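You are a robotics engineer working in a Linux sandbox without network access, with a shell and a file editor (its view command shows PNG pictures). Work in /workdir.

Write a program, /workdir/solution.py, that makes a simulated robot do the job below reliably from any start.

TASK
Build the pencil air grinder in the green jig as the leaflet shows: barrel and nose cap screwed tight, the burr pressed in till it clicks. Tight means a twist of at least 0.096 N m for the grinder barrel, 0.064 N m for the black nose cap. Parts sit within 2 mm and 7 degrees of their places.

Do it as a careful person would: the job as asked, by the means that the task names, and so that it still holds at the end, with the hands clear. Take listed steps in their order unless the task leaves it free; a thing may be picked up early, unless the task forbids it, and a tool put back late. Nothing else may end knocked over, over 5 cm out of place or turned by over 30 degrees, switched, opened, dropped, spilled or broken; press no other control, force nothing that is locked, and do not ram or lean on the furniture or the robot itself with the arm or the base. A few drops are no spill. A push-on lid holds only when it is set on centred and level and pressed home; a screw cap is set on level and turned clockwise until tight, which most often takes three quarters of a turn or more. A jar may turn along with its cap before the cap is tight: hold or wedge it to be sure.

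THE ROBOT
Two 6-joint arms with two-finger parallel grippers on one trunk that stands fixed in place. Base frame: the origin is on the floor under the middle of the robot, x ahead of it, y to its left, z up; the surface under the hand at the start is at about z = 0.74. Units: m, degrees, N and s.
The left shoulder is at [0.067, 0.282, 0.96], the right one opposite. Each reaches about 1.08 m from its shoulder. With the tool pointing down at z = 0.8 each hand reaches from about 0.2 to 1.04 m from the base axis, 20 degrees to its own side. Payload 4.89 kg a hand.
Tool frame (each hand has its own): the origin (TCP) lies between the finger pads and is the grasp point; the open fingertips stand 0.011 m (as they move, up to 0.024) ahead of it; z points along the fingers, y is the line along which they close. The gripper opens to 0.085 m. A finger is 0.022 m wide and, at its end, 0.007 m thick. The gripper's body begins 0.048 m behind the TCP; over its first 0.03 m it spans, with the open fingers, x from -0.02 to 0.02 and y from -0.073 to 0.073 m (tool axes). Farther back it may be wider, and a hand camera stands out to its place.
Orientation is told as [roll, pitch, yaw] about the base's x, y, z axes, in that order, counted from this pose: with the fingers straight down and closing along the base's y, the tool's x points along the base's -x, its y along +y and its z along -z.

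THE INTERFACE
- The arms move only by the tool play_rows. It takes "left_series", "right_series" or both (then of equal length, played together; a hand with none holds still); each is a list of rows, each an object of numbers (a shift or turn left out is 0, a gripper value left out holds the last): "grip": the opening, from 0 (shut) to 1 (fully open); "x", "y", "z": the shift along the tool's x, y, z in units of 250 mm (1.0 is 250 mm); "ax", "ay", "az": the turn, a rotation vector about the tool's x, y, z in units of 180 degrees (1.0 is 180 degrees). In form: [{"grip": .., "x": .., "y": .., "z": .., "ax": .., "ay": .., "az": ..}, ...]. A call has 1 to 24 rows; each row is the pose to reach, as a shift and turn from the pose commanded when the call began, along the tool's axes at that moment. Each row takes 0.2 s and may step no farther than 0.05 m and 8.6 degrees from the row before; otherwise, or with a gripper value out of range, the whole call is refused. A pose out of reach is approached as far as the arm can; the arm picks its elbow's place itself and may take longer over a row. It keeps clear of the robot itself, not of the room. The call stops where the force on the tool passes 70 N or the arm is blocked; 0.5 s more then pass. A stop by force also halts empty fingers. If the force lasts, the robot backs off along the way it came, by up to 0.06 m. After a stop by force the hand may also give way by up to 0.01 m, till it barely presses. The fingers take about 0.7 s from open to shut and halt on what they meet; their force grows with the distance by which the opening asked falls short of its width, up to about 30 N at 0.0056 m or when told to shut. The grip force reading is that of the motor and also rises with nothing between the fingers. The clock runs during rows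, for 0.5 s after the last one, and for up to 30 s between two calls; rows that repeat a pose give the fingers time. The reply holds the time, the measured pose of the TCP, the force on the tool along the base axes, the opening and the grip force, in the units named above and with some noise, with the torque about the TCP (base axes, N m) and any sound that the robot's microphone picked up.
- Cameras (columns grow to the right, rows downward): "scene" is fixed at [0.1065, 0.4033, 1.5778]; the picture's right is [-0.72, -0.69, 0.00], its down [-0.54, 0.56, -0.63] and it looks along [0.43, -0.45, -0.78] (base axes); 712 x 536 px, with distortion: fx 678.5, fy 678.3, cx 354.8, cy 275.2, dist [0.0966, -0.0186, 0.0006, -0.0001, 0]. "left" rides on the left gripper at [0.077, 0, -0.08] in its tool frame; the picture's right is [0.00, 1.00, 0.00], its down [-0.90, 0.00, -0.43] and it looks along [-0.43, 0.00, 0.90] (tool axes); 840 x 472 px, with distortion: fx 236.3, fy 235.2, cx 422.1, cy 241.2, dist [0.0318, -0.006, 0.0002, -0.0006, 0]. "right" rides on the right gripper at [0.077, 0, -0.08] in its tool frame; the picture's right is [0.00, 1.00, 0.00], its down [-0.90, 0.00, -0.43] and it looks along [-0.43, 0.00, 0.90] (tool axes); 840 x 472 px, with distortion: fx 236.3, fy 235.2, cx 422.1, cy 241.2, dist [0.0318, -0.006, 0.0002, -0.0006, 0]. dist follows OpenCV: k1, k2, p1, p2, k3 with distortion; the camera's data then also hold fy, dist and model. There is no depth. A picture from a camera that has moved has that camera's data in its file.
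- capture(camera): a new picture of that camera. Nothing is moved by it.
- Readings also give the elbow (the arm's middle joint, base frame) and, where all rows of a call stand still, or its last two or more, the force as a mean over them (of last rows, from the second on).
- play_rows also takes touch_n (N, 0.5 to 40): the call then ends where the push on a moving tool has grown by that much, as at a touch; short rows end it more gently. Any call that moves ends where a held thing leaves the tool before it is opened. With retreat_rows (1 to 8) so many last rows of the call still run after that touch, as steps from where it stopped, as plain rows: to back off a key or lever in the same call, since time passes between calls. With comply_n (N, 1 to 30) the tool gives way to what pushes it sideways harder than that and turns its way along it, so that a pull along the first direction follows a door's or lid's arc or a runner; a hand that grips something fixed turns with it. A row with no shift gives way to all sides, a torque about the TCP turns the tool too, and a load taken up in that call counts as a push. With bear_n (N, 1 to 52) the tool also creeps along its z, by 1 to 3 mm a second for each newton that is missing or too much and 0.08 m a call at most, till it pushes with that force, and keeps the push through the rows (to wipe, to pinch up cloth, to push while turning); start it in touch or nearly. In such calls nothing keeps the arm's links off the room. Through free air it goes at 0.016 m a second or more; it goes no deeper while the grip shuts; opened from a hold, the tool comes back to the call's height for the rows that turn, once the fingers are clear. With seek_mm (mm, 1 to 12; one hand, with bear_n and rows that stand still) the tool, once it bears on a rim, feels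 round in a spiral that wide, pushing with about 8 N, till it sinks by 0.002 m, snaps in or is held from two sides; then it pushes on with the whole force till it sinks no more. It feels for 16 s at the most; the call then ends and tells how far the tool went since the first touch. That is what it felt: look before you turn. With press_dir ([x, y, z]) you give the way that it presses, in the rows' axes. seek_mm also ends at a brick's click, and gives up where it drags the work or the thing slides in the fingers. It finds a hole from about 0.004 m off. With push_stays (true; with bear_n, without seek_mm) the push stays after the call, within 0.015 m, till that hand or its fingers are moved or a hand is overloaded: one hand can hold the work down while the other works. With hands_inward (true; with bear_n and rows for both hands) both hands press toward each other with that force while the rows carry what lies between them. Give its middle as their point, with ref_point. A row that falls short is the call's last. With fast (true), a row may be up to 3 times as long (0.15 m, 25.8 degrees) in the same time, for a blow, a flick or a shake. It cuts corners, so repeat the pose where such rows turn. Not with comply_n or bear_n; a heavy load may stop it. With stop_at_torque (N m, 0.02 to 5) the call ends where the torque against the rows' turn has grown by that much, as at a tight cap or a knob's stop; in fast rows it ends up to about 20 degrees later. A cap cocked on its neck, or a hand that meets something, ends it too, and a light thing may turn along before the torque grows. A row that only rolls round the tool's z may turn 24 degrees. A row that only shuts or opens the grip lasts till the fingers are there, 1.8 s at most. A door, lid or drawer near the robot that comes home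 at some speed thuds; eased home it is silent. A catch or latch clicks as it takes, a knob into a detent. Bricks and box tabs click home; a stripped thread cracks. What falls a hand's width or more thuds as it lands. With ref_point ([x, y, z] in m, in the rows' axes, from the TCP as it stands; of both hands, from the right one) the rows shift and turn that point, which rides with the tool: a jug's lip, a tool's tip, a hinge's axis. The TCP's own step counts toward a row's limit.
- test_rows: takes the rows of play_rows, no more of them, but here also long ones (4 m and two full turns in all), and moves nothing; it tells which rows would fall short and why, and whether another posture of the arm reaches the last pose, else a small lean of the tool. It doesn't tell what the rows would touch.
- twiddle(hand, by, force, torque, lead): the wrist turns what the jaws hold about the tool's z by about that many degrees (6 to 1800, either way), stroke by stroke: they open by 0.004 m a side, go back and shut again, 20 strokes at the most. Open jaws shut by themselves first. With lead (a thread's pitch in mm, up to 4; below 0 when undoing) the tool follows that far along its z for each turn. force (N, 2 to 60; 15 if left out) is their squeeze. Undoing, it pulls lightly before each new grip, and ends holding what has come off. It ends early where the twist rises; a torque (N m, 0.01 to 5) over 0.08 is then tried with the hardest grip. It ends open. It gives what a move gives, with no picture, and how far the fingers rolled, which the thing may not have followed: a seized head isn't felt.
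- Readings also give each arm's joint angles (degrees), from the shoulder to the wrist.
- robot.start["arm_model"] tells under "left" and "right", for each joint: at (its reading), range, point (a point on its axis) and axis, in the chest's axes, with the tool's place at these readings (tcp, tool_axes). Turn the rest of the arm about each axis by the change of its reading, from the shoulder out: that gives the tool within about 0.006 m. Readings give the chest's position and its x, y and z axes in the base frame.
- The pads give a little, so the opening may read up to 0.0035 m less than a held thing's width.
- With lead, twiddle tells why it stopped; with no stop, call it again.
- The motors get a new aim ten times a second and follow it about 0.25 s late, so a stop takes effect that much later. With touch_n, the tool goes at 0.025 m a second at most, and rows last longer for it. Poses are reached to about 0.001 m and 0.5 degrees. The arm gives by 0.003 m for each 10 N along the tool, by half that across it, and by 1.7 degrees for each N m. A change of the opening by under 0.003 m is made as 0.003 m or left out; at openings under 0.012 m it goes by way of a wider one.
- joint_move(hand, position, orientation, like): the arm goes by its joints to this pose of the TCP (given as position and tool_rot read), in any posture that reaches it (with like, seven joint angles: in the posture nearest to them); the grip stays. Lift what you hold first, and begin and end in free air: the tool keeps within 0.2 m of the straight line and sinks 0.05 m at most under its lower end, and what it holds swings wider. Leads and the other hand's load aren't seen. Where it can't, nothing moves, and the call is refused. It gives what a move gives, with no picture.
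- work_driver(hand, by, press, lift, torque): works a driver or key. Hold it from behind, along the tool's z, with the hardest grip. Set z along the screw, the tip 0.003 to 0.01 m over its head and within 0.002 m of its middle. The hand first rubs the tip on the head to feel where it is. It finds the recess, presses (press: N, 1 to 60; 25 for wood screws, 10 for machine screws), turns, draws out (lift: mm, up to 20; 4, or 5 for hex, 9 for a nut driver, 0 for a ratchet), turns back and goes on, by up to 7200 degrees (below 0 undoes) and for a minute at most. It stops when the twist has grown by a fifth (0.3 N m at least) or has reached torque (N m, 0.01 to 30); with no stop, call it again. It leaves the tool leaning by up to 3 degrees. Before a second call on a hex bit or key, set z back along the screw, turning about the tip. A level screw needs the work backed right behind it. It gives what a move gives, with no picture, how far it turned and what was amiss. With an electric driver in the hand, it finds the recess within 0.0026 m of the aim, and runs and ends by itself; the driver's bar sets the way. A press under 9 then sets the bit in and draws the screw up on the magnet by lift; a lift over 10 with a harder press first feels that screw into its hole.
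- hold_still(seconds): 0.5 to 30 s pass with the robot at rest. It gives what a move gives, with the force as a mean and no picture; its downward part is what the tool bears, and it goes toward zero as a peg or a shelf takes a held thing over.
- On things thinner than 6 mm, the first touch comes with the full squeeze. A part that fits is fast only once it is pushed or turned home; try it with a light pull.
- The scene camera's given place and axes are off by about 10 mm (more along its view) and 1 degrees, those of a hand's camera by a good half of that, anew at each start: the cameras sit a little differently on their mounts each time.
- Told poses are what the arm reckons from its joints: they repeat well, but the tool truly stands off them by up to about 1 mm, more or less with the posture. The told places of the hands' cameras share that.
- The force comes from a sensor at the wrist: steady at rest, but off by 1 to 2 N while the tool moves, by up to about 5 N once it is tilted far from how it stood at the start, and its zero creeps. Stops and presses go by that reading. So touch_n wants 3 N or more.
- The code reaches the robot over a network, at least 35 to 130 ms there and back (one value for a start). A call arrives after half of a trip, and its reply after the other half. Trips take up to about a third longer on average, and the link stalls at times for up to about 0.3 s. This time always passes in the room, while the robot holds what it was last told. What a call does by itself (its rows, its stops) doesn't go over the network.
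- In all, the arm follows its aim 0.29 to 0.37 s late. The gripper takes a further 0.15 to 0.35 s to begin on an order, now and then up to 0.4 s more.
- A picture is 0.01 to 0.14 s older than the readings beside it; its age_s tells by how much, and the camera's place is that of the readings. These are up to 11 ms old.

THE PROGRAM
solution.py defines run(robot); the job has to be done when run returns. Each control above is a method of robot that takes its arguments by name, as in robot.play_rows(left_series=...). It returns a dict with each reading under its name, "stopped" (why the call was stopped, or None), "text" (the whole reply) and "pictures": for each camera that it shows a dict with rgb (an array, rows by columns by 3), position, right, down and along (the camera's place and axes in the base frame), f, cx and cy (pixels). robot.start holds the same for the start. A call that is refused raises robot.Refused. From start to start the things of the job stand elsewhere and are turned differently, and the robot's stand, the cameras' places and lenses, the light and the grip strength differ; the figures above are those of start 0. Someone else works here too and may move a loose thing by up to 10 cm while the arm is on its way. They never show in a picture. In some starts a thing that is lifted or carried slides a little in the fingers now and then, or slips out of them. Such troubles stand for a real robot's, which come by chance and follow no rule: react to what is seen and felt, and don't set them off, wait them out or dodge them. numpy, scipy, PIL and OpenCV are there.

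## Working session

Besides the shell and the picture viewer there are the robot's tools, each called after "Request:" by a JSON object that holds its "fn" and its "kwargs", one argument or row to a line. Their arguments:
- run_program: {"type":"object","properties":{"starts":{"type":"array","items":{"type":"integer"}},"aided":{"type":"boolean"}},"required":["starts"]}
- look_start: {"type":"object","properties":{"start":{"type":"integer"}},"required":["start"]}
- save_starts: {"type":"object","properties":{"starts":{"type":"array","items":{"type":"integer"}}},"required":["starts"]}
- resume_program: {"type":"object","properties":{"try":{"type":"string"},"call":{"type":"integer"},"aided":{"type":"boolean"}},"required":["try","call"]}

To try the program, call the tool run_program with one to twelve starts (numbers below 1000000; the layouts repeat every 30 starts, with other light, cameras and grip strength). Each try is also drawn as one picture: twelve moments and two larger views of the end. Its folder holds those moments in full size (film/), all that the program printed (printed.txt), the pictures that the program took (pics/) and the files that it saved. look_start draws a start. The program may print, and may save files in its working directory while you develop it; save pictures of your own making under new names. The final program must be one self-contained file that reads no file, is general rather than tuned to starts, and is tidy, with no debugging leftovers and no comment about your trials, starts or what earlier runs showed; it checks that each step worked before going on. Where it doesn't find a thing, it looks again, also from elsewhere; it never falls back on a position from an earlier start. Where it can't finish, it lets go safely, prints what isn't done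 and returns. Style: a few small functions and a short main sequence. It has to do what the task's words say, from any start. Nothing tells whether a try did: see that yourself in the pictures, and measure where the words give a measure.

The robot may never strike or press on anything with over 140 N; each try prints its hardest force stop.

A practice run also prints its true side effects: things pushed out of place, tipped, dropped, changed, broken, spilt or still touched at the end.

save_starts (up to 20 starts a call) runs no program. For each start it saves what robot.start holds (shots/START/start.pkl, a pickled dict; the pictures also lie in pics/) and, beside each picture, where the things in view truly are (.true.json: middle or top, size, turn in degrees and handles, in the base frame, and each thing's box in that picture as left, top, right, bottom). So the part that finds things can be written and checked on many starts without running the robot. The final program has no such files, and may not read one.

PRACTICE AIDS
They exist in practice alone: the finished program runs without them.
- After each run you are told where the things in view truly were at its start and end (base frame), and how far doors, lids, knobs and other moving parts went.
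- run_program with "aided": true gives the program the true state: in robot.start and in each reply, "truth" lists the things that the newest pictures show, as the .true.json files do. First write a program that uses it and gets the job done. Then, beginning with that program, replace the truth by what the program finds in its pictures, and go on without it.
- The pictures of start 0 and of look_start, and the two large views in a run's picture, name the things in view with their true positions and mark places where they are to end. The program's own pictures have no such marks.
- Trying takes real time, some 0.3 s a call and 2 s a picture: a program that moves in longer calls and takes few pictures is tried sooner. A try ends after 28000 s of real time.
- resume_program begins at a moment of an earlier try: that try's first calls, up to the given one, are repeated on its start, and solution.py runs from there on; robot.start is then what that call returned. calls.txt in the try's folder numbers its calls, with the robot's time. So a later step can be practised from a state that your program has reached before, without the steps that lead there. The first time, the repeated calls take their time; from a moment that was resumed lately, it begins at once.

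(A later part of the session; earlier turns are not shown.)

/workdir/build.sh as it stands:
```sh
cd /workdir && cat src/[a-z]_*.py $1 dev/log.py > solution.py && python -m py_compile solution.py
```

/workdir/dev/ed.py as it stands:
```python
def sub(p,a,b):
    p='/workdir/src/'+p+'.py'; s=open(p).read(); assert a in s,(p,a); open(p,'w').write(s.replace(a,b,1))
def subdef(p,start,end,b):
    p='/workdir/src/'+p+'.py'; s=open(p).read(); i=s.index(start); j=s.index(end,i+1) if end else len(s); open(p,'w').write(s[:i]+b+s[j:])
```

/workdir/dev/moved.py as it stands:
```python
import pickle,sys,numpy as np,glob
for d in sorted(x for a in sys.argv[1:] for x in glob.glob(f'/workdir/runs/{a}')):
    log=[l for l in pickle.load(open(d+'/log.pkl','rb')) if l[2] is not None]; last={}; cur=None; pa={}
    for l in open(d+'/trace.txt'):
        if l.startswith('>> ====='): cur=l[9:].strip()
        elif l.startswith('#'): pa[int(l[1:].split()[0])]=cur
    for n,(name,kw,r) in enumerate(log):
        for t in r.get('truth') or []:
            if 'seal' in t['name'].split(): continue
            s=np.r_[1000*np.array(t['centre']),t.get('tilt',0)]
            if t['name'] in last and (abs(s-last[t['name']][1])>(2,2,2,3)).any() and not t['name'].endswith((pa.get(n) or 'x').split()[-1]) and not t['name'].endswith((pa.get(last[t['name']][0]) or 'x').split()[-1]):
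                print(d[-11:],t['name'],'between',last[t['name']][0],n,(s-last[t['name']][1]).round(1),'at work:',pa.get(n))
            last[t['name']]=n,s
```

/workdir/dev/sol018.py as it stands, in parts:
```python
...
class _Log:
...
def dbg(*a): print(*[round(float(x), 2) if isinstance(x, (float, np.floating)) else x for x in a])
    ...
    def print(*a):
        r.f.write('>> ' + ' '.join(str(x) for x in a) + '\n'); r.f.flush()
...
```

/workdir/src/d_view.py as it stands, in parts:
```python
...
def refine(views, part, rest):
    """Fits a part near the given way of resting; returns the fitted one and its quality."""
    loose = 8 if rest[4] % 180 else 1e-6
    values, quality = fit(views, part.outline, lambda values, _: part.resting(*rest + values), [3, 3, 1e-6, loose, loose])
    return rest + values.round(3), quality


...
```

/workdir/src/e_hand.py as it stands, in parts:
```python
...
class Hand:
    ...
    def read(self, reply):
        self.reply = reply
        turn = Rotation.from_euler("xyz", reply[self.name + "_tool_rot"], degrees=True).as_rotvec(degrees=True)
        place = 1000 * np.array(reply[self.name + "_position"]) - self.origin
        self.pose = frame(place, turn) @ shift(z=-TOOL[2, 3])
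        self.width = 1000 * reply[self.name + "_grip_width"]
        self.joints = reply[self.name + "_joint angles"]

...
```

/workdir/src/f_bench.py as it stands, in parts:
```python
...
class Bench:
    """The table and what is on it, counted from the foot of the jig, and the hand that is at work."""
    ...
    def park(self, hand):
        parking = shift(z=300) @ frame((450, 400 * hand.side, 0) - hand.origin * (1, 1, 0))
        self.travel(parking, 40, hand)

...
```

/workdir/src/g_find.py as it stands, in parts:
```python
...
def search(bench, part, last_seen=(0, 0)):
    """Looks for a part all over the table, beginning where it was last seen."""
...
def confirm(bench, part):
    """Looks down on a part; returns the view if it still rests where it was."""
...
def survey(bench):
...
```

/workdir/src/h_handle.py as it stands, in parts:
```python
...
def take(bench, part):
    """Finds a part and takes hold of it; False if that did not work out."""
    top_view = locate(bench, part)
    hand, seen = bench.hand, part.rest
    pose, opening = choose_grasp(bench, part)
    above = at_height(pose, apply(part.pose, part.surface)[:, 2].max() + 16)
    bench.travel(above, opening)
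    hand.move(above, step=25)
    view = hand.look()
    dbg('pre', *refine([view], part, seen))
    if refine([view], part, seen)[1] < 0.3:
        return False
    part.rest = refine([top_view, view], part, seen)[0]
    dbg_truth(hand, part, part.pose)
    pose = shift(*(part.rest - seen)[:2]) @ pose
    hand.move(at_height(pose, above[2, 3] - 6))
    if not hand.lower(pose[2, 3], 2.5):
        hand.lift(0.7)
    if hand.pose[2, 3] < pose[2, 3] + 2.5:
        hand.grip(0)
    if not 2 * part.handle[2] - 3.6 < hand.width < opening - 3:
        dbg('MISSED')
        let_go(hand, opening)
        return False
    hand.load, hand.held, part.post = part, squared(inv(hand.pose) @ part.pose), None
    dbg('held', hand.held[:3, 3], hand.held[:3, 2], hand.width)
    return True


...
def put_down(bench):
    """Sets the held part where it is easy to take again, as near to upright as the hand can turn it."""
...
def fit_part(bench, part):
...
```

```bash
cd /workdir && cat src/f_bench.py src/g_find.py
```

```text
# ---------------------------------------------------------------- the bench

CELL, CORNER = 2, np.array([-450, -600])
GRID = np.moveaxis(np.mgrid[CORNER[0]:-CORNER[0]:CELL, CORNER[1]:-CORNER[1]:CELL, 0:1][..., 0], 0, -1)
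YAWS = sorted(range(-150, 151, 15), key=abs)
TALLEST = 95    # no loose thing stands higher than this


def cells(points):
    return tuple(((points[..., :2] - CORNER) / CELL).round().astype(int).clip(0, np.array(GRID.shape[:2]) - 1).T)


def clearance(points, heights):
    return (points[:, 2] - heights[cells(points)]).min()


class Bench:
    """The table and what is on it, counted from the foot of the jig, and the hand that is at work."""

    def __init__(self, robot):
        self.hands = [Hand(robot, "right"), Hand(robot, "left")]
        self.hand, self.parts = self.hands[0], leaflet_parts()
        self.jig, self.boards = frame(), []
        self.axis = np.zeros(2)    # where the top of the work stands
        self.backdrop = np.full(GRID.shape[:2], 270.0)    # the leaflet may be anywhere until it is seen

    def heights(self, without=()):
        """A map of how high things stand."""
        points = [apply(self.jig, np.vstack([slab(JIG_SIZE, JIG_PLATE), slab((JIG_BOSS, 18), JIG_TOP)]))]
        posts = [circle(r, z, x, y)[:, :3] for r, z in [(2, 24), (6, 21), (9.5, 21)] for x in (-30, 30) for y in (-55, 0, 55)]
        points += [apply(board, np.vstack([slab(BOARD_SIZE, BOARD_TOP), *posts])) for board in self.boards]
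        points += [apply(part.pose, part.surface) for part in self.parts if part.rest is not None and part not in without]
        points, heights = np.vstack(points), self.backdrop.copy()
        np.maximum.at(heights, cells(points), points[:, 2])
        return ndimage.maximum_filter(heights, 3)

    def park(self, hand):
        parking = shift(z=300) @ frame((450, 400 * hand.side, 0) - hand.origin * (1, 1, 0))
        self.travel(parking, 40, hand)

    def use(self, hand):
        if hand is not self.hand:
            self.park(self.hand)
            self.hand = hand
        return hand

    def hand_for(self, place):
        """Keeps the hand at work unless the place lies well over on the other one's side."""
        if self.hand.side * (place[1] + self.hand.origin[1]) < -90:
            self.use(next(hand for hand in self.hands if hand is not self.hand))
        return self.hand

    def route(self, hand, goal):
        """The way up and over everything to the goal, or to as near above it as is safe."""
        ends = hand.aim, goal
        headings = np.array([hand.posture(pose)[0] for pose in ends])
        yaw = np.mean(headings + wrapped([yaw_of(pose) for pose in ends] - headings))
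        stops = [at_height(pose, 0) for pose in (hand.aim, frame(sum(ends)[:3, 3] / 2) @ yawed(yaw), goal)]
        heights = np.maximum(ndimage.maximum_filter(self.heights([hand.load]), 30 // CELL), TALLEST)
        load = apply(hand.held, hand.load.surface) if hand.load else np.zeros((1, 3))
        poses = [stops[0]] + between(*stops[:2], 20) + between(*stops[1:], 20)
        needs = np.array([12 - clearance(np.vstack([hand.shape(pose, 40), apply(pose, load)]), heights) for pose in poses])
        needs = ndimage.maximum_filter(needs, 5)
        needs[[0, -1]] = np.maximum(needs[[0, -1]], [pose[2, 3] for pose in ends])
        needs = np.maximum(needs, np.linspace(needs[0], needs[-1], len(needs)))
        return [at_height(pose, z) for pose, z in zip(poses, needs)]

    def travel(self, goal, opening=None, hand=None):
        hand = hand or self.hand
        way = self.route(hand, goal)
        hand.move(*way, opening=opening)

    def can_reach(self, goal):
        return all(self.hand.posture(pose)[2] for pose in [goal] + self.route(self.hand, goal)[2:])

    def view_pose(self, place, height=0):
        """A pose in reach from which the camera looks straight down on a place."""
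        poses = (shift(*place[:2], height) @ yawed(yaw) @ shift(*-self.hand.mount[:2, 3]) for yaw in YAWS)
        return next(filter(self.can_reach, poses), None)

    def look_down(self, place, height=0, opening=None):
        pose = self.view_pose(place, height)
        if pose is None:
            raise Trouble("a place to look at is out of reach")
        self.travel(pose, opening)
        return self.hand.look()


# ---------------------------------------------------------------- finding things

def ground_plan(view, mask, z=0):
    return view.sample(mask, view.project(GRID + z * UP))


def find_plate(plan, size, bonus=0):
    """The merit and the pose of the rectangle that best fits a patch of a ground plan."""
    x, y = np.mgrid[-60:61, -60:61] * CELL
    best = -np.inf, None
    for yaw in range(-88, 89, 4):
        cos, sin = yawed(yaw)[:2, 0]
        outside = np.maximum(abs(cos * x + sin * y) - size[0], abs(cos * y - sin * x) - size[1])
        face, rim = outside < 0, (outside > 2) & (outside < 14)
        merit = cv2.filter2D(plan, -1, face / face.sum() - rim / rim.sum()) + bonus
        if merit.max() > best[0]:
            best = merit.max(), frame(GRID.reshape(-1, 3)[merit.argmax()]) @ yawed(yaw)
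    return best


def spot_jig(view):
    paper = ndimage.uniform_filter(ground_plan(view, view.mask("grey")), 160 // CELL)
    return find_plate(ground_plan(view, view.mask("teal"), JIG_PLATE), JIG_SIZE, -paper)


def find_jig(bench):
    """Finds the jig roughly, and the leaflet that leans behind it."""
    for place in (-20, 0), (40, -120), (-150, 100), (-150, -150):
        merit, jig = spot_jig(bench.look_down(place, opening=85))
        if merit > 0.5:
            break
    else:
        raise Trouble("the green jig is not to be seen")
    for hand in bench.hands:
        hand.move_origin(jig[:3, 3])
    bench.jig = yawed(yaw_of(jig))
    map_backdrop(bench, bench.look_down((-50, 0)))


def map_backdrop(bench, view):
    """Takes every wide pale thing beyond the jig for a slope as steep as the leaflet."""
    pale = ground_plan(view, ~view.mask("brown")) * (GRID[..., 0] > 50) > 0.5
    sheet = ndimage.grey_opening(ndimage.grey_closing(pale, 7), 50 // CELL)
    sheet = ndimage.binary_dilation(sheet, iterations=12, mask=pale)
    sheet = ndimage.maximum_filter(sheet, 20 // CELL)
    bench.backdrop = np.minimum(1.5 * CELL * np.maximum.accumulate(sheet).cumsum(0), 270)


def calibrate(bench, hand):
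    """Measures the camera's mount and moves the hand's origin to the middle of the jig."""
    views = []
    for yaw, x, z in (0, 60, 150), (80, 77, 105), (80, 0, 87), (0, 0, 87), (-80, 0, 87), (-80, 77, 105):
        pose = yawed(yaw) @ shift(x, 0, z)
        if not views:
            bench.travel(pose, 85)
        hand.move(pose)
        views.append(hand.look())

    def place(values, view):
        view.mount = CAMERA @ frame(values[:3], values[3:6])
        return shift(*values[6:8]) @ bench.jig @ yawed(values[8])

    values, quality = fit(views, jig_outline, place, [8] * 3 + [0.7] * 3 + [10, 10, 4],
                          (7, 6, 4, 3, 2, 1.5, 1.5), [spot_jig(view)[1] for view in views])
    dbg('calib', hand.name, values, quality)
    if quality < 0.6:
        raise Trouble(f"the {hand.name} camera's pictures of the jig do not agree")
    hand.move_origin((*values[6:8], 0))
    hand.mount, bench.jig = CAMERA @ frame(values[:3], values[3:6]), bench.jig @ yawed(values[8])


def feel_jig(bench, hand):
    """Sets the hand's zero of height by touching the top of the jig."""
    heights = bench.heights()
    poses = [shift(z=JIG_TOP + 1) @ yawed(yaw) for yaw in YAWS[:13]]
    pose = max(poses, key=lambda pose: clearance(hand.shape(pose, 30), heights))
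    bench.travel(pose, 20)
    hand.move(shift(z=9) @ pose)
    if hand.lower(JIG_TOP - 10, 0.7, 3):
        raise Trouble("the jig is not where it was seen")
    rise = hand.pose[2, 3] - JIG_TOP
    dbg('rise', rise)
    hand.move_origin(rise * UP)
    hand.mount = shift(z=rise) @ hand.mount


def find_boards(bench):
    """Finds both parts boards, and with them the parts that still stand on their posts."""
    for place in (-90, 0), (-160, 0), (-90, 120 * bench.hand.side), (-200, -80 * bench.hand.side):
        view = bench.look_down(place, 300, 85)
        wood = np.clip(7 * view.hues[1] + np.log(view.channels[0]), 0, 1) * view.mask("brown")    # yellower, lighter
        plan, boards = ground_plan(view, wood, BOARD_TOP), []
        for _ in range(2):
            merit, pose = find_plate(plan, BOARD_SIZE)
            plan[cells(apply(pose, slab(BOARD_SIZE, 0)))] = 0
            (x, y, yaw), quality = fit([view], board_outline, lambda v, _: pose @ shift(*v[:2]) @ yawed(v[2]), [4, 4, 3])
            dbg('board', merit, quality, (pose @ shift(x, y))[:3, 3] + bench.hand.origin, yaw_of(pose) + yaw)
            if merit > 0.45 and quality > 0.3:
                boards.append(pose @ shift(x, y) @ yawed(yaw))
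        if len(boards) == 2:
            break
    else:
        raise Trouble("a parts board is not to be seen")
    bench.boards = sorted(boards, key=lambda board: board[1, 3])
    for part in bench.parts:
        if part.post:
            part.rest = np.r_[apply(bench.boards[part.post[0] == "left"], part.post[1]), 0, 0]


def unexplained(bench, view, part):
    """The part of a picture that shows neither another part nor the jig's label, screws or blurred rim."""
    known = np.uint8(view.fingers)
    shapes = [apply(other.pose, other.surface) for other in bench.parts if other is not part and other.rest is not None]
    shapes += [apply(bench.jig, edges[:, :3]) for edges in [LABEL, *SCREWS]]
    for pixels in map(view.project, shapes):
        if abs(pixels).max() < 2000:
            cv2.fillConvexPoly(known, cv2.convexHull(pixels.round().astype(np.int32)), 1)
    teal, brown = (ndimage.binary_dilation(view.mask(colour), iterations=2) for colour in ("teal", "brown"))
    return ~ndimage.binary_dilation(known, iterations=3) & ~(teal & brown)


def strays(bench, view, part):
    """Places where something of the part's colour shows that no known thing accounts for, best first."""
    unknown = unexplained(bench, view, part)
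    foreign = ground_plan(view, ~view.mask("brown") & (unknown | view.fingers)) * (norm(GRID, axis=2) > 70)
    on_table = (ndimage.gaussian_filter(foreign, 25 / CELL) < 0.4) & (bench.backdrop == 0)
    merit = ndimage.gaussian_filter(ground_plan(view, view.mask(part.colour) & unknown, 10) * on_table, 8 / CELL)
    peaks = (merit == ndimage.maximum_filter(merit, 50 // CELL)) & (merit > 0.06)
    peaks &= norm(GRID[..., :2] - view.pose[:2, 3], axis=2) < 300
    dbg('strays', np.c_[GRID[peaks][:, :2], merit[peaks]].round(2).tolist())
    return GRID[peaks][np.argsort(-merit[peaks])]


def examine(bench, part, place):
    """Looks closely at a place, from above and from the side; True if the part is there."""
    bench.hand_for(place)
    if bench.view_pose(place) is None:
        return False
    views = [bench.look_down(place, opening=50)]
    near = [spot for spot in strays(bench, views[0], part) if norm(spot - place) < 50]
    if not near:
        return False
    views.append(bench.look_down(near[0] - (90, 0, 0)))
    levels = LEVELS & set(bench.heights(bench.parts)[norm(GRID - near[0], axis=2) < 10 + part.length / 4].round())
    if part.post and POST_TOP in levels:
        levels.add(part.post[1][2])
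    rest, quality = recognise(views, part, *near[0][:2], sorted(levels or {0}))
    dbg_truth(bench.hand, part, part.resting(*rest))
    if quality > 0.45:
        part.rest, part.post = rest, None
    return quality > 0.45


def search(bench, part, last_seen=(0, 0)):
    """Looks for a part all over the table, beginning where it was last seen."""
    stations = [(x, y) for x in (-230, -100, 30) for y in (-260, -80, 80, 260)]
    stations.sort(key=lambda station: norm(np.subtract(station, last_seen)))
    part.rest, examined = None, []
    for station in [np.subtract(last_seen, (30, 0))] + stations:
        bench.hand_for(station)
        if bench.view_pose(station, 170) is None:
            continue
        view = bench.look_down(station, 170, 85)
        for place in strays(bench, view, part)[:4]:
            if sum(norm(place - other) < 20 for other in examined) < 2:
                examined.append(place)
                if examine(bench, part, place):
                    return
    raise Trouble(f"the {part.name} is not to be found")


def confirm(bench, part):
    """Looks down on a part; returns the view if it still rests where it was."""
    bench.hand_for(part.rest)
    view = bench.look_down(part.rest, opening=2 * part.handle[2] + 14)
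    fits = [refine([view], part, part.rest + (x, y, 0, 0, 0)) for x, y in product((0, -2, 2), repeat=2)]
    rest, quality = max(fits, key=lambda result: result[1])
    dbg('confirm', rest - part.rest, quality)
    if quality < (0.55 if part.post else 0.4):
        return None
    part.rest[:2] = rest[:2]
    return view


def locate(bench, part):
    """Makes sure of where a part is, since it or its board may have been moved; returns a view of it."""
    for _ in range(3):
        view = confirm(bench, part)
        if not view and part.post:
            find_boards(bench)
            view = confirm(bench, part)
        if view:
            return view
        search(bench, part, part.rest[:2])
    raise Trouble(f"the {part.name} cannot be made out")


def survey(bench):
    for hand in bench.hands:
        bench.park(hand)
    find_jig(bench)
    for hand in bench.hands:
        calibrate(bench, bench.use(hand))
    map_backdrop(bench, bench.look_down((-30, 0), 250))
    find_boards(bench)
    for part in bench.parts:
        if not part.post:
            search(bench, part)
    for hand in sorted(bench.hands, key=lambda hand: hand is not bench.hand):
        feel_jig(bench, bench.use(hand))
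```

```bash
cd /workdir && cat dev/log.py dev/drop.py dev/ed.py sm.sh tr.sh; ls dev runs | head -80
```

```text
# ---- development wrapper
import pickle as _pk, time as _tm, traceback as _tb
np.set_printoptions(precision=2, suppress=True, linewidth=170)
class _Log:
    def __init__(s, robot):
        s._r, s.start, s.Refused, s.log = robot, robot.start, robot.Refused, [('start', {}, robot.start)]
        s.f = open('trace.txt', 'w'); s.truth = robot.start.get('truth'); s.n = 0
    def __getattr__(s, name):
        def call(**kw):
            try: r = getattr(s._r, name)(**kw)
            except s.Refused as e:
                s.f.write(f'REFUSED {name} {e}\n'); s.log.append((name, kw, None)); raise
            s.log.append((name, kw, r)); s.n += 1
            if r.get('truth'): s.truth = r['truth']
            h = kw.get('hand') or ('left' if 'left_series' in kw else 'right' if 'right_series' in kw else getattr(s, 'h', 'right') if name == 'hold_still' and 'h' in s.__dict__ else None)
            o = {k: (len(v) if k.endswith('series') else v) for k, v in kw.items()}
            t = ''
            if h and h + '_position' in r:
                s.h = h
                t = f"t{r['time']} {h[0]} {(1000*np.array(r[h+'_position'])).round(1).tolist()} {r[h+'_tool_rot']} F{r[h+'_ft_force']} T{r[h+'_wrist_torque']} w{1000*r[h+'_grip_width']:.1f} g{r[h+'_grasp_force']}"
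            ex = [l.replace("the force on the tool changed by as much as was asked; the commanded pose now lies on the row's line, as far along as the tool got", 'touch') for l in r['text'].split('\n') if not l.startswith(('left_', 'right_', 'chest', 'time', 'left joints', 'right joints', 'taken'))]
            s.f.write(f"#{s.n} {'' if name=='play_rows' else name} {' '.join(f'{k[:6]}={v}' for k,v in o.items())} {t} {' | '.join(ex)}\n"); s.f.flush()
            return r
        return call
def dbg(*a): print(*[round(float(x), 2) if isinstance(x, (float, np.floating)) else x for x in a])
def dbg_truth(hand, part, pose):
    c = apply(pose, part.length / 2 * UP) + hand.origin
    ts = [t for t in LOG.truth or [] if t['name'].endswith(part.name.split()[-1])]
    if ts:
        t = min(ts, key=lambda t: norm(np.array(t['centre']) * 1000 - c)); dbg('   truth-est', part.name, (np.array(t['centre']) * 1000 - c).round(1), 'tilt', t['tilt'], tilt_of(pose), 'yaw', t['yaw'])
KEEP = []; _look = Hand.look
def look(h):
    v = _look(h); KEEP.append((_tb.extract_stack()[-2].name + '<' + _tb.extract_stack()[-3].name + ' ' + (h.load.name if h.load else ''), h.name, LOG.n, v.hand_pose, v.mount, h.origin.copy(), h.held if h.load else None)); return v
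Hand.look = look
_run = run
def run(robot):
    global print, LOG
    LOG = r = _Log(robot); t0 = _tm.time()
    import builtins
    def print(*a):
        r.f.write('>> ' + ' '.join(str(x) for x in a) + '\n'); r.f.flush()
    try: _run(r)
    except Exception: print(_tb.format_exc()); builtins.print(_tb.format_exc()[-600:])
    _pk.dump(KEEP, open('keep.pkl', 'wb')); _pk.dump(r.log, open('log.pkl', 'wb')); builtins.print('real', round(_tm.time() - t0), 'cpu', round(_tm.process_time()))

_travel = Bench.travel; _drops = {}; _rng = []
def travel(bench, goal, opening=None, hand=None):
    h = hand or bench.hand
    if not _rng: _rng.append(np.random.default_rng(int(h.robot.start['pictures']['left']['rgb'].sum())))
    rng = _rng[0]
    if h.load and h.load.name not in _drops:
        _drops[h.load.name] = 1
        if rng.random() < 0.45:
            poses = [h.aim]
            for g in bench.route(h, goal): poses += between(poses[-1], g, 40)
            poses = poses[1:]; k = int(rng.integers(0, max(1, len(poses) - 3)))
            if k > 18: h.play(poses[:k - 18]); poses = poses[k - 18:]; k = 18
            rows = h.rows(poses[:k + 4])
            for r in rows[h.name + '_series'][k:]: r['grip'] = (h.width + 4) / 85
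            h.read(h.robot.play_rows(**rows)); h.lose_aim()
            raise Dropped('test')
    return _travel(bench, goal, opening, hand)
Bench.travel = travel
_insert = insert; _d2 = {}
def insert(bench):
    h = bench.hand
    if h.load.name not in _d2:
        _d2[h.load.name] = 1
        if _rng[0].random() < 0.2:
            h.lift(_rng[0].uniform(1, 12)); h.grip(h.width + 4); dbg('PUT-ON'); raise Dropped('test')
    return _insert(bench)
def sub(p,a,b):
    p='/workdir/src/'+p+'.py'; s=open(p).read(); assert a in s,(p,a); open(p,'w').write(s.replace(a,b,1))
def subdef(p,start,end,b):
    p='/workdir/src/'+p+'.py'; s=open(p).read(); i=s.index(start); j=s.index(end,i+1) if end else len(s); open(p,'w').write(s[:i]+b+s[j:])
for d in runs/$1_start*; do echo "--- $d $(grep -c '^#' $d/trace.txt)"; grep '>>\|Trouble\|Error' $d/trace.txt | awk '/===== /,0' | grep -E '=====|stopped at|SLIDE|DROP|confirm |pre |axis|coaxed|press |twiddle |Trouble:|Error|put down|recognise|CRAMPED|MISSED|HOME' | sed 's/>> //; s/stopped at/@/; s/coaxed/~/; s/press/P/; s/twiddle/T/; s/HOME.*\]/H/; s/recognise.*/R/; s/put down.*/PUT/; s/axis \[.*\]/a/; s/confirm \[.*\]/c/; s/pre \[.*\]/p/' | awk '/=====/{printf " | %s:", substr($2,1,6); next} /^[acp] /{if ($2<'${2:-0.5}') printf " %s%s", $1, $2; next} {gsub(/ +/,""); printf " %s", $0}'; echo; done
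# usage: tr.sh run from-pattern count
awk "/$2/,0" runs/$1/trace.txt | grep -v capture | sed 's/ T\[[^]]*\]//; s/stopped in row/STOP/; s/ (\(left\|right\) hand)//; s/\(left_s\|right_\)=/n/; s/, /,/g; s/ press_=\[[^]]*\]//' | cut -c1-${4:-200} | head -${3:-40}
dev:
aid.py
ba.py
base0.py
cal2.py
col.py
col2.py
dims.py
drop.py
e1.py
e2.py
e3.py
e4.py
e5.py
e6.py
e7.py
ed.py
fitjig.py
fitjig2.py
getconf.py
homes.py
log.py
moved.py
off.py
pairs.pkl
pairs.py
replay.py
sol018.py
t1.py
t2.py
t3.py
t4.py
t5.py
t6.py
t7.py
t8.py
vis0.py

runs:
003_start6
004_start0
005_start0
006_start0
007_start0
008_start0
008_start1
009_start1
009_start10
009_start11
009_start14
009_start15
009_start17
009_start19
009_start21
009_start27
009_start6
009_start7
009_start9
010_start0
010_start1
010_start10
010_start14
010_start27
010_start6
011_start0
011_start1
011_start2
011_start3
011_start4
011_start5
012_start3
013_start0
013_start1
013_start11
013_start12
013_start13
013_start16
013_start18
013_start19
013_start20
```

```bash
cd /workdir && python - <<'E'
exec(open('/workdir/dev/ed.py').read())
sub('g_find', "if quality < (0.55 if part.post else 0.4):", "if quality < (0.48 if part.post else 0.4):")
sub('h_handle', """    if refine([view], part, seen)[1] < 0.3:
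        return False
""", """    if refine([view], part, seen)[1] < (0.42 if part.post else 0.3):
        if confirm(bench, part):    # it has not been moved, so it rests in another way
            search(bench, part, seen[:2])
        return False
""")
subdef('h_handle', "def run(robot):", None, '''def stand_back(bench):
    """Sets down what is still held and takes the hand clear of the work."""
    hand = bench.hand
    try:
        if hand.load:
            put_down(bench)
        bench.park(hand)
    except (Trouble, hand.robot.Refused) as trouble:
        print(f"The {hand.name} hand is not parked: {trouble}.")


def run(robot):
    bench = Bench(robot)
    try:
        survey(bench)
        for part in bench.parts:
            fit_part(bench, part)
        print("The grinder is built.")
    except (Trouble, robot.Refused) as trouble:
        dbg('Trouble:', _tb.format_exc())
        missing = ", ".join(part.name for part in bench.parts if not part.home)
        print(f"Stopped: {trouble}. Not done: {missing}.")
    stand_back(bench)
''')
E
sh build.sh dev/drop.py && echo ok
```

```text
ok
```

Request:
{"fn": "run_program", "kwargs": {
  "starts": [30,31,32],
  "aided": true
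}}

```text
start 30: the program ran to its end; ended at 639 s after 359 calls; force stops 0; side effects: none; picture: runs/020_start30/film.png
truly, at the start (base frame, m): inlet stem middle [0.544, 0.066, 0.772], turned -69.0 degrees; green seal middle [0.452, 0.257, 0.763], turned -58.0 degrees; ribbed throttle sleeve middle [0.532, 0.241, 0.771], turned -58.0 degrees; green seal middle [0.51, 0.163, 0.763], turned -58.0 degrees; red end plate middle [0.653, 0.056, 0.747], turned -12.0 degrees; vaned rotor middle [0.561, 0.194, 0.793], turned -58.0 degrees; brass liner middle [0.503, 0.288, 0.775], turned -58.0 degrees; blue-sealed bearing middle [0.451, -0.027, 0.765], turned -108.0 degrees; white silencer middle [0.508, -0.046, 0.768], turned -108.0 degrees; grinder barrel middle [0.475, -0.15, 0.797], turned -108.0 degrees; black nose cap middle [0.417, -0.132, 0.769], turned -108.0 degrees; golden burr middle [0.435, -0.079, 0.772], turned -108.0 degrees; left parts board middle [0.506, 0.225, 0.752], turned -58.0 degrees; leaflet middle [0.854, -0.045, 0.873], turned -86.0 degrees; right parts board middle [0.463, -0.089, 0.752], turned -108.0 degrees
truly, at the end (base frame, m): inlet stem middle [0.598, 0.025, 0.788], turned -27.0 degrees; green seal middle [0.598, 0.025, 0.787], turned -50.0 degrees; ribbed throttle sleeve middle [0.599, 0.025, 0.799], turned -50.0 degrees; green seal middle [0.598, 0.025, 0.811], turned -63.0 degrees; red end plate middle [0.598, 0.025, 0.822], turned -15.0 degrees; vaned rotor middle [0.598, 0.025, 0.861], turned 126.0 degrees; brass liner middle [0.598, 0.026, 0.843], turned -59.0 degrees; blue-sealed bearing middle [0.598, 0.026, 0.861], turned -108.0 degrees; white silencer middle [0.599, 0.025, 0.872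], turned -108.0 degrees; grinder barrel middle [0.751, -0.58, 0.75], turned -90.0 degrees; black nose cap middle [0.417, -0.132, 0.769], turned -108.0 degrees; golden burr middle [0.434, -0.079, 0.772], turned -108.0 degrees; left parts board middle [0.506, 0.225, 0.752], turned -58.0 degrees; right parts board middle [0.463, -0.089, 0.752], turned -108.0 degrees
real 687 cpu 30

start 31: the program ran to its end; ended at 1253 s after 614 calls; force stops 0; side effects: none; picture: runs/020_start31/film.png
truly, at the start (base frame, m): inlet stem middle [0.703, 0.099, 0.772], turned 20.0 degrees; green seal middle [0.461, 0.178, 0.763], turned -85.0 degrees; ribbed throttle sleeve middle [0.526, 0.129, 0.771], turned -85.0 degrees; green seal middle [0.471, 0.069, 0.763], turned -85.0 degrees; red end plate middle [0.699, 0.293, 0.747], turned -155.0 degrees; vaned rotor middle [0.531, 0.074, 0.793], turned -85.0 degrees; brass liner middle [0.521, 0.184, 0.775], turned -85.0 degrees; blue-sealed bearing middle [0.627, -0.163, 0.765], turned -74.0 degrees; white silencer middle [0.684, -0.147, 0.768], turned -74.0 degrees; grinder barrel middle [0.714, -0.252, 0.797], turned -74.0 degrees; black nose cap middle [0.657, -0.269, 0.769], turned -74.0 degrees; golden burr middle [0.642, -0.216, 0.772], turned -74.0 degrees; right parts board middle [0.671, -0.208, 0.752], turned -74.0 degrees; left parts board middle [0.496, 0.126, 0.752], turned -85.0 degrees; leaflet middle [0.896, 0.038, 0.873], turned -80.0 degrees
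truly, at the end (base frame, m): inlet stem middle [0.598, 0.025, 0.788], turned 28.0 degrees; green seal middle [0.598, 0.025, 0.787], turned 127.0 degrees; ribbed throttle sleeve middle [0.598, 0.025, 0.799], turned -58.0 degrees; green seal middle [0.598, 0.025, 0.811], turned -81.0 degrees; vaned rotor middle [0.598, 0.025, 0.861], turned -89.0 degrees; grinder barrel middle [0.598, 0.025, 0.85], turned -64.0 degrees; black nose cap middle [0.598, 0.025, 0.889], turned 32.0 degrees; golden burr middle [0.598, 0.025, 0.909], turned -140.0 degrees; left parts board middle [0.496, 0.126, 0.752], turned -85.0 degrees; right parts board middle [0.681, -0.223, 0.752], turned -70.0 degrees
real 1634 cpu 52

start 32: the program ran to its end; ended at 977 s after 459 calls; force stops 0; side effects: none; picture: runs/020_start32/film.png
truly, at the start (base frame, m): inlet stem middle [0.707, 0.007, 0.772], turned -149.0 degrees; green seal middle [0.641, 0.212, 0.763], turned -127.0 degrees; ribbed throttle sleeve middle [0.655, 0.132, 0.771], turned -127.0 degrees; green seal middle [0.574, 0.125, 0.763], turned -127.0 degrees; red end plate middle [0.584, -0.023, 0.747], turned 131.0 degrees; vaned rotor middle [0.622, 0.088, 0.793], turned -127.0 degrees; brass liner middle [0.689, 0.176, 0.775], turned -127.0 degrees; blue-sealed bearing middle [0.517, -0.179, 0.765], turned -90.0 degrees; white silencer middle [0.577, -0.179, 0.768], turned -90.0 degrees; grinder barrel middle [0.578, -0.289, 0.797], turned -90.0 degrees; black nose cap middle [0.518, -0.289, 0.769], turned -90.0 degrees; golden burr middle [0.518, -0.234, 0.772], turned -90.0 degrees; right parts board middle [0.548, -0.234, 0.752], turned -90.0 degrees; left parts board middle [0.632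, 0.15, 0.752], turned -127.0 degrees; leaflet middle [0.892, -0.089, 0.873], turned -89.0 degrees
truly, at the end (base frame, m): inlet stem middle [0.648, -0.075, 0.788], turned -152.0 degrees; green seal middle [0.648, -0.075, 0.787], turned -122.0 degrees; ribbed throttle sleeve middle [0.648, -0.075, 0.799], turned -129.0 degrees; green seal middle [0.648, -0.075, 0.811], turned -91.0 degrees; red end plate middle [0.648, -0.075, 0.822], turned 130.0 degrees; vaned rotor middle [0.648, -0.075, 0.861], turned -53.0 degrees; brass liner middle [0.648, -0.075, 0.843], turned -131.0 degrees; blue-sealed bearing middle [0.648, -0.075, 0.861], turned -89.0 degrees; white silencer middle [0.648, -0.075, 0.872], turned -145.0 degrees; grinder barrel middle [0.648, -0.075, 0.85], turned -91.0 degrees; black nose cap middle [0.648, -0.075, 0.889], turned -89.0 degrees; golden burr middle [0.648, -0.075, 0.909], turned -91.0 degrees; right parts board middle [0.548, -0.234, 0.752], turned -90.0 degrees; left parts board middle [0.632, 0.15, 0.752], turned -127.0 degrees
real 1314 cpu 37
```

```bash
cd /workdir && sh sm.sh 020; sh tr.sh 020_start30 '===== barrel' 60
```

```text
--- runs/020_start30 359
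 | inlet: @12.4 ~12.4 ~12.0 ~5.9 @-0.2 | first: @57.7 ~46.3 @28.8 | thrott: @57.9 ~51.7 @32.8 | second: DROPPED H-0.1 | red: @58.1 | rotor: DROPPED R DROPPED H-3.0 R @66.7 | brass: @72.7 | bearin: @101.5 | silenc: @109.4 | barrel: DROPPED Trouble:Traceback(mostrecentcalllast): <run_path>.Trouble:thebarrelisnottobefound
--- runs/020_start31 614
 | inlet: DROPPED R PUT R @12.7 ~12.2 ~8.6 @0.0 | first: DROPPED R @28.9 | thrott: DROPPED R @32.9 | second: @57.9 ~52.7 @52.9 | red: DROPPED R @58.6 | rotor: @66.8 | brass: @73.0 | bearin: DROPPED R @101.3 | silenc: DROPPED H0.6 | barrel: DROPPED R PUT R PUT R @61.6 T1020.0 T1441.0 | nose: DROPPED R @127.6 T1020.0 T1087.0 | burr: DROPPED R MISSED c0.14 R p0.22 c0.13 c0.11 R @134.0 P0.7 P-0.4
--- runs/020_start32 459
 | inlet: DROPPED R DROPPED H0.1 | first: DROPPED H0.0 | thrott: @33.0 | second: DROPPED R p0.42 @53.0 | red: @58.8 | rotor: DROPPED R R R DROPPED H-0.2 | brass: @73.0 | bearin: DROPPED R @101.2 | silenc: DROPPED R @109.7 | barrel: @61.5 T1030.0 T1445.0 | nose: @127.5 T1030.0 T1069.0 | burr: @134.3 P0.9 P-0.1
>> ===== barrel
#309  n24 t530.9 l [450.0,400.2,1062.6] [-0.2,0.0,0.0] F[0.7,-0.3,0.2] w40.3 g0.0 
#310  n24 t536.5 r [664.6,6.3,928.8] [-0.1,0.0,0.0] F[0.0,0.0,-1.7] w40.6 g0.2 
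#311  n2 t537.6 r [673.8,23.4,922.4] [-0.1,0.0,0.0] F[0.5,0.0,-0.6] w40.6 g0.0 
>> axis [-0.33 -0.09] 0.74
>>    truth-est rotor [ 0.2 -0.1 -0.4] tilt 0 0.0 yaw 126.0
#313  n14 t541.7 r [550.9,-150.2,871.2] [0.0,0.0,0.0] F[0.5,0.6,-0.4] w33.6 g0.0 
>> confirm [ 0.36 -1.32  0.    0.    0.  ] 0.81
#315  n6 t543.8 r [474.3,-150.7,874.5] [0.0,-0.1,0.0] F[0.9,-0.2,-0.1] w33.6 g0.0 
#316  n2 t544.9 r [474.4,-150.7,874.4] [0.0,0.0,0.0] F[1.0,-0.1,-0.2] w33.6 g0.1 
>> pre [-123.42 -175.68   21.      0.      0.  ] 0.87
>>    truth-est barrel [ 0.4  0.4 -0.9] tilt 0 0.0 yaw -108.0
#318  n2 t546.2 r [474.9,-149.5,868.2] [0.0,0.0,0.0] F[0.2,0.3,-0.6] w33.6 g0.3 
#319  n14 touch_=4 t549.7 r [474.7,-149.7,832.7] [-0.1,0.0,0.0] F[0.4,0.2,-0.2] w33.6 g0.0 
#320  n1 t551.0 r [474.8,-149.7,832.8] [-0.1,0.0,0.0] F[0.8,0.4,0.3] w19.8 g21.9 
>> held [ -0.21   0.   -47.4 ] [0. 0. 1.] 19.8
#322  n3 t552.5 r [475.0,-149.8,847.7] [0.0,0.0,0.0] F[-0.1,-0.8,-0.7] w19.8 g22.1 
#323  n13 t555.8 r [587.2,11.5,982.4] [-0.3,0.1,0.0] F[0.9,-0.4,-0.8] w24.3 g0.0 heard: thud
>> DROPPED
#324  n1 t557.1 r [588.0,10.9,982.8] [-0.2,0.1,0.0] F[0.1,0.3,-1.1] w30.4 g0.1 
#325  n6 t559.0 r [587.6,10.6,1012.5] [-0.2,0.1,0.0] F[0.2,0.8,-0.7] w30.4 g0.1 
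#326  n6 t561.7 r [634.6,8.6,935.4] [0.2,0.0,0.0] F[-0.5,0.2,-0.5] w85.1 g0.1 
>> strays []
#328  n8 t564.2 r [704.5,-57.1,934.8] [0.2,0.0,0.0] F[-0.2,0.3,-0.8] w85.1 g0.1 
>> strays []
#330  n24 t570.5 r [450.5,-400.3,1063.6] [0.2,-0.1,0.0] F[1.0,0.2,-0.6] w40.3 g0.1 
#331  n22 t576.3 l [700.9,104.6,934.1] [-0.1,0.0,0.0] F[0.1,-0.3,0.7] w84.8 g0.0 
>> strays []
#333  n14 t580.0 l [570.4,-55.1,934.1] [-0.1,-0.1,0.0] F[0.7,-0.1,-0.1] w84.8 g0.0 
>> strays []
#335  n10 t582.9 l [571.0,104.7,935.0] [-0.2,0.0,0.0] F[0.6,-0.9,0.6] w84.8 g0.1 
>> strays []
#337  n14 t586.6 l [441.1,-55.1,933.8] [-0.1,0.0,0.0] F[0.5,-0.3,0.9] w84.8 g0.2 
>> strays []
#339  n10 t589.5 l [440.8,104.5,933.6] [-0.2,0.0,0.0] F[0.3,-0.6,0.6] w84.8 g0.0 
>> strays []
#341  n18 t594.6 l [450.5,400.5,1063.6] [-0.2,0.0,0.0] F[0.7,-0.6,0.7] w40.3 g0.0 
#342  n18 t599.8 r [704.5,-236.7,934.4] [0.2,-0.1,0.0] F[-0.3,-0.2,-0.2] w85.1 g0.1 
>> strays [[-26.0,-62.0,0.08]]
#344  n14 t603.9 r [649.0,-38.5,871.2] [0.1,-0.1,0.0] F[-0.2,-0.6,-0.5] w50.6 g0.0 
>> strays []
#346  n14 t608.2 r [574.9,-237.3,934.3] [0.1,-0.1,0.0] F[-0.1,0.3,-1.0] w85.1 g0.1 
>> strays []
#348  n14 t612.5 r [450.4,-399.8,1063.6] [0.1,-0.1,0.0] F[0.8,-0.1,-1.0] w40.3 g0.0 
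#349  n16 t617.0 l [701.0,284.3,933.8] [-0.1,0.0,0.0] F[0.4,0.0,0.5] w85.1 g0.0 
>> strays []
#351  n10 t619.9 l [571.9,284.6,933.6] [-0.1,0.0,0.0] F[0.5,-1.0,-0.2] w85.1 g0.2 
>> strays []
#353  n12 t624.0 l [449.6,399.8,1063.7] [-0.2,-0.1,0.0] F[0.4,-0.8,0.7] w40.3 g0.1 
#354  n12 t628.0 r [444.4,-236.3,934.4] [0.1,0.0,0.0] F[0.6,0.2,-1.1] w85.1 g0.0 
>> strays []
#356  n12 t632.1 r [450.3,-399.9,1064.5] [0.1,0.0,0.0] F[-0.2,-0.2,-1.4] w40.0 g0.0 
#357  n8 t635.2 l [440.6,285.2,933.4] [-0.1,0.0,0.0] F[0.2,0.1,0.5] w85.1 g0.0 
>> strays []
>> Trouble: Traceback (most recent call last):
  File "solution.py",line 1148,in fit_part
    if try_fitting(bench,part):
       ~~~~~~~~~~~^^^^^^^^^^^^^
  File "solution.py",line 1113,in try_fitting
    bring_over(bench,before)
```

```bash
cd /workdir && python dev/moved.py '020_start31' ; sh tr.sh 020_start31 '===== burr' 75 190
```

```text
020_start31 right parts board between 552 553 [ 10. -15.   0.   0.] at work: burr
>> ===== burr
#523  n6 t1082.4 r [673.2,19.5,933.8] [-0.1,0.3,0.2] F[-0.5,-0.8,0.5] w30.4 g0.1 
>> axis [-0.19 -0.2 ] 1.0
>>    truth-est rotor [-0.6  0.  -0.6] tilt 0 0.0 yaw -89.0
#525  n16 t1087.0 r [716.4,-220.6,871.6] [0.1,-0.2,0.1] F[0.0,-0.8,0.9] w19.6 g0.0 
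>> confirm [ 0.32 -2.01  0.    0.    0.  ] 1.0
#527  n6 t1089.1 r [642.3,-216.0,871.7] [0.1,-0.2,0.1] F[-0.5,-1.2,0.9] w19.6 g0.0 
#528  n3 t1090.4 r [642.4,-216.0,832.2] [0.1,-0.2,0.1] F[-0.4,-0.9,0.8] w19.6 g0.0 
>> pre [  43.7  -241.12   12.      0.      0.  ] 0.75
>>    truth-est burr [-0.5  0.1 -0.6] tilt 0 0.0 yaw -74.0
#530  n2 t1091.7 r [642.5,-216.2,826.6] [0.1,-0.2,0.1] F[-0.4,-0.9,0.8] w19.6 g0.1 
#531  n10 touch_=4 t1094.4 r [642.7,-215.9,801.3] [0.1,-0.2,0.1] F[0.1,-0.9,0.9] w19.6 g0.0 
#532  n1 t1095.7 r [642.7,-215.9,801.4] [0.1,-0.2,-0.4] F[-0.3,-0.6,1.4] w6.0 g38.5 
>> held [ -0.35   0.   -24.8 ] [0. 0. 1.] 6.0
#534  n3 t1097.1 r [642.5,-216.2,816.0] [0.1,-0.2,-0.4] F[-0.1,-1.1,0.2] w6.0 g38.2 
#535  n10 t1099.8 r [621.5,-95.1,929.7] [-0.1,-0.2,-0.4] F[-0.7,-1.6,0.3] w10.0 g0.0 heard: thud
>> DROPPED
#536  n1 t1101.4 r [621.4,-95.2,930.6] [-0.1,-0.2,-0.4] F[-0.9,-1.5,0.2] w30.0 g0.1 
#537  n6 t1103.3 r [621.1,-95.5,960.7] [-0.1,-0.2,-0.4] F[-0.7,-0.8,-0.1] w30.0 g0.1 
#538  n6 t1106.4 r [665.8,-101.9,935.1] [0.3,0.2,0.1] F[-0.1,-0.7,0.4] w85.2 g0.0 
>> strays [[-78.0,158.0,0.12],[-72.0,100.0,0.14],[-68.0,48.0,0.07],[16.0,-154.0,0.16]]
#540  n6 t1109.1 r [689.4,-135.3,871.1] [-0.1,0.0,0.1] F[-0.3,-0.9,0.5] w50.1 g0.0 
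>> strays [[18.0,-154.0,0.16]]
#542  n8 t1111.6 r [601.1,-134.8,872.0] [-0.1,-0.1,0.1] F[-0.2,-1.1,0.3] w50.1 g0.1 
>> recognise [[0.75,0.75,20.02,-152.75,0.0,47.17,85.19],[0.74,0.74,19.99,-152.76,0.0,47.23,84.76],[0.74,0.74,19.98,-152.75,0.0,47.25,84.31]]
>>    truth-est burr [-0.8  0.6 -0.8] tilt 87 85.19 yaw 127.0
#544  n12 t1116.0 r [673.4,19.3,922.5] [-0.1,0.0,0.1] F[-0.6,-1.5,0.8] w50.1 g0.0 
>> axis [-0.17  0.02] 0.92
>>    truth-est rotor [-0.6 -0.2 -0.6] tilt 0 0.0 yaw -89.0
#546  n10 t1119.5 r [693.6,-134.3,871.8] [0.0,0.0,0.1] F[0.1,-0.9,1.0] w20.0 g0.1 
>> confirm [-0.14 -0.24  0.   -0.12 -0.19] 0.59
#548  n14 t1123.7 r [627.1,-113.2,872.2] [0.1,0.0,-87.7] F[-0.4,-1.3,0.4] w30.0 g0.0 
#549  n5 t1125.4 r [627.2,-113.5,788.6] [-0.1,0.0,-87.6] F[-0.5,-0.9,0.9] w30.0 g0.0 
>> pre [  20.02 -152.92    0.     45.88   88.4 ] 0.62
>>    truth-est burr [-1.   0.9 -0.3] tilt 87 86.86 yaw 127.0
#551  n2 t1126.7 r [627.3,-113.5,782.6] [-0.1,0.0,-87.6] F[-0.1,-1.1,0.8] w30.0 g0.0 
#552  n7 touch_=4 t1128.8 r [627.4,-113.4,766.0] [-0.1,0.0,-87.6] F[-0.1,-1.1,1.2] w30.0 g0.0 
#553  n1 t1130.9 r [627.9,-113.3,770.1] [0.0,-0.1,-87.6] F[0.0,-1.4,2.7] w0.0 g30.8 STOP 1: the held thing left the tool; the commanded pose is now the measured one
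>> MISSED
#554  n1 t1132.4 r [627.9,-113.3,770.1] [-0.1,-0.1,-87.6] F[0.2,-1.5,0.7] w30.0 g0.0 
#555  n6 t1134.3 r [627.7,-112.9,804.2] [0.0,-0.1,-87.6] F[-0.7,-0.6,0.3] w30.0 g0.0 
#556  n1 t1135.2 r [627.8,-112.8,800.0] [-0.1,-0.1,-87.6] F[-0.3,-1.1,0.7] w30.0 g0.1 
#557  n15 t1138.9 r [673.1,20.2,922.8] [-0.4,-0.1,0.2] F[-0.5,-0.9,0.5] w30.0 g0.2 
>> axis [-0.07 -0.11] 0.95
>>    truth-est rotor [-0.7 -0.1 -0.6] tilt 0 0.0 yaw -89.0
#559  n10 t1142.1 r [693.6,-133.5,871.8] [0.2,-0.1,0.1] F[-0.8,-1.1,0.7] w20.0 g0.2 
>> confirm [-0.08  0.23  0.   -1.61  0.17] 0.14
#561  n4 t1144.8 r [663.6,-134.4,934.6] [0.2,-0.1,0.1] F[-0.3,-0.9,0.9] w85.2 g0.1 
>> strays [[-74.0,100.0,0.16],[-68.0,50.0,0.07],[32.0,-162.0,0.14]]
#563  n20 t1150.5 r [450.1,-399.6,1064.6] [0.1,-0.1,0.1] F[-0.1,-1.0,0.5] w40.4 g0.0 
#564  n18 t1155.3 l [604.3,125.6,872.5] [0.0,0.0,-0.1] F[-0.5,-0.1,0.2] w50.4 g0.0 
>> strays [[28.0,-142.0,0.1]]
#566  n18 t1160.2 l [448.8,399.6,1064.6] [-0.1,0.0,-0.1] F[-0.8,-0.8,0.4] w40.4 g0.0 
#567  n22 t1165.7 r [705.7,-143.3,870.4] [0.1,0.0,0.1] F[-0.6,-1.7,0.6] w50.4 g0.1 
>> strays [[34.0,-156.0,0.14]]
#569  n8 t1168.2 r [618.0,-136.8,870.9] [0.2,-0.1,0.1] F[0.1,-0.8,0.0] w50.4 g0.1 
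>> recognise [[0.75,0.75,33.27,-157.94,0.0,93.27,84.27],[0.7,0.7,33.06,-157.96,0.0,91.33,91.58],[0.68,0.68,33.04,-157.95,0.0,92.84,83.29]]
>>    truth-est burr [-1.1  0.8 -1.1] tilt 87 84.27 yaw -177.0
#571  n8 t1172.4 r [706.7,-138.8,871.3] [0.1,0.0,0.1] F[-0.5,-0.6,0.7] w20.4 g0.0 
>> confirm [-0.12  0.06  0.   -0.12 -0.22] 0.66
#573  n14 t1176.1 r [631.5,-115.1,871.2] [0.2,0.0,-86.7] F[-0.4,-1.1,0.5] w20.4 g0.0 
#574  n5 t1177.8 r [630.8,-115.5,789.0] [0.0,-0.1,-86.7] F[-0.5,-1.0,0.6] w20.4 g0.1 
>> pre [  34.12 -160.47    0.     93.42   80.59] 0.22
#576  n16 t1181.9 r [706.4,-138.9,871.2] [-0.3,0.2,-0.1] F[-0.3,-1.0,0.6] w20.4 g0.0 
>> confirm [-1.99 -4.69  0.    1.36  0.35] 0.13
#578  n12 t1185.3 r [673.7,19.7,922.9] [-0.3,0.2,-0.2] F[-0.4,-1.1,1.2] w20.4 g0.1 
>> axis [0.01 0.21] 0.79
>>    truth-est rotor [-0.8 -0.4 -0.6] tilt 0 0.0 yaw -89.0
#580  n12 t1188.6 r [706.8,-139.3,871.3] [-0.3,0.2,-0.2] F[-0.1,-0.9,0.8] w20.4 g0.1 
>> confirm [-2.1  -4.69  0.    0.47  0.35] 0.11
#582  n4 t1191.2 r [677.0,-139.0,934.0] [0.0,-0.1,-0.2] F[0.1,-1.3,0.8] w84.8 g0.1 
>> strays [[-74.0,100.0,0.11],[-68.0,48.0,0.07],[-18.0,-58.0,0.06],[62.0,-110.0,0.17]]
#584  n6 t1193.9 r [735.3,-91.2,871.3] [-0.1,0.0,-0.2] F[-0.4,-1.4,1.0] w50.1 g0.2 
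>> strays [[64.0,-106.0,0.17]]
#586  n8 t1196.4 r [647.5,-87.3,871.1] [0.0,-0.1,-0.2] F[-0.3,-0.8,1.0] w50.1 g0.0 
```

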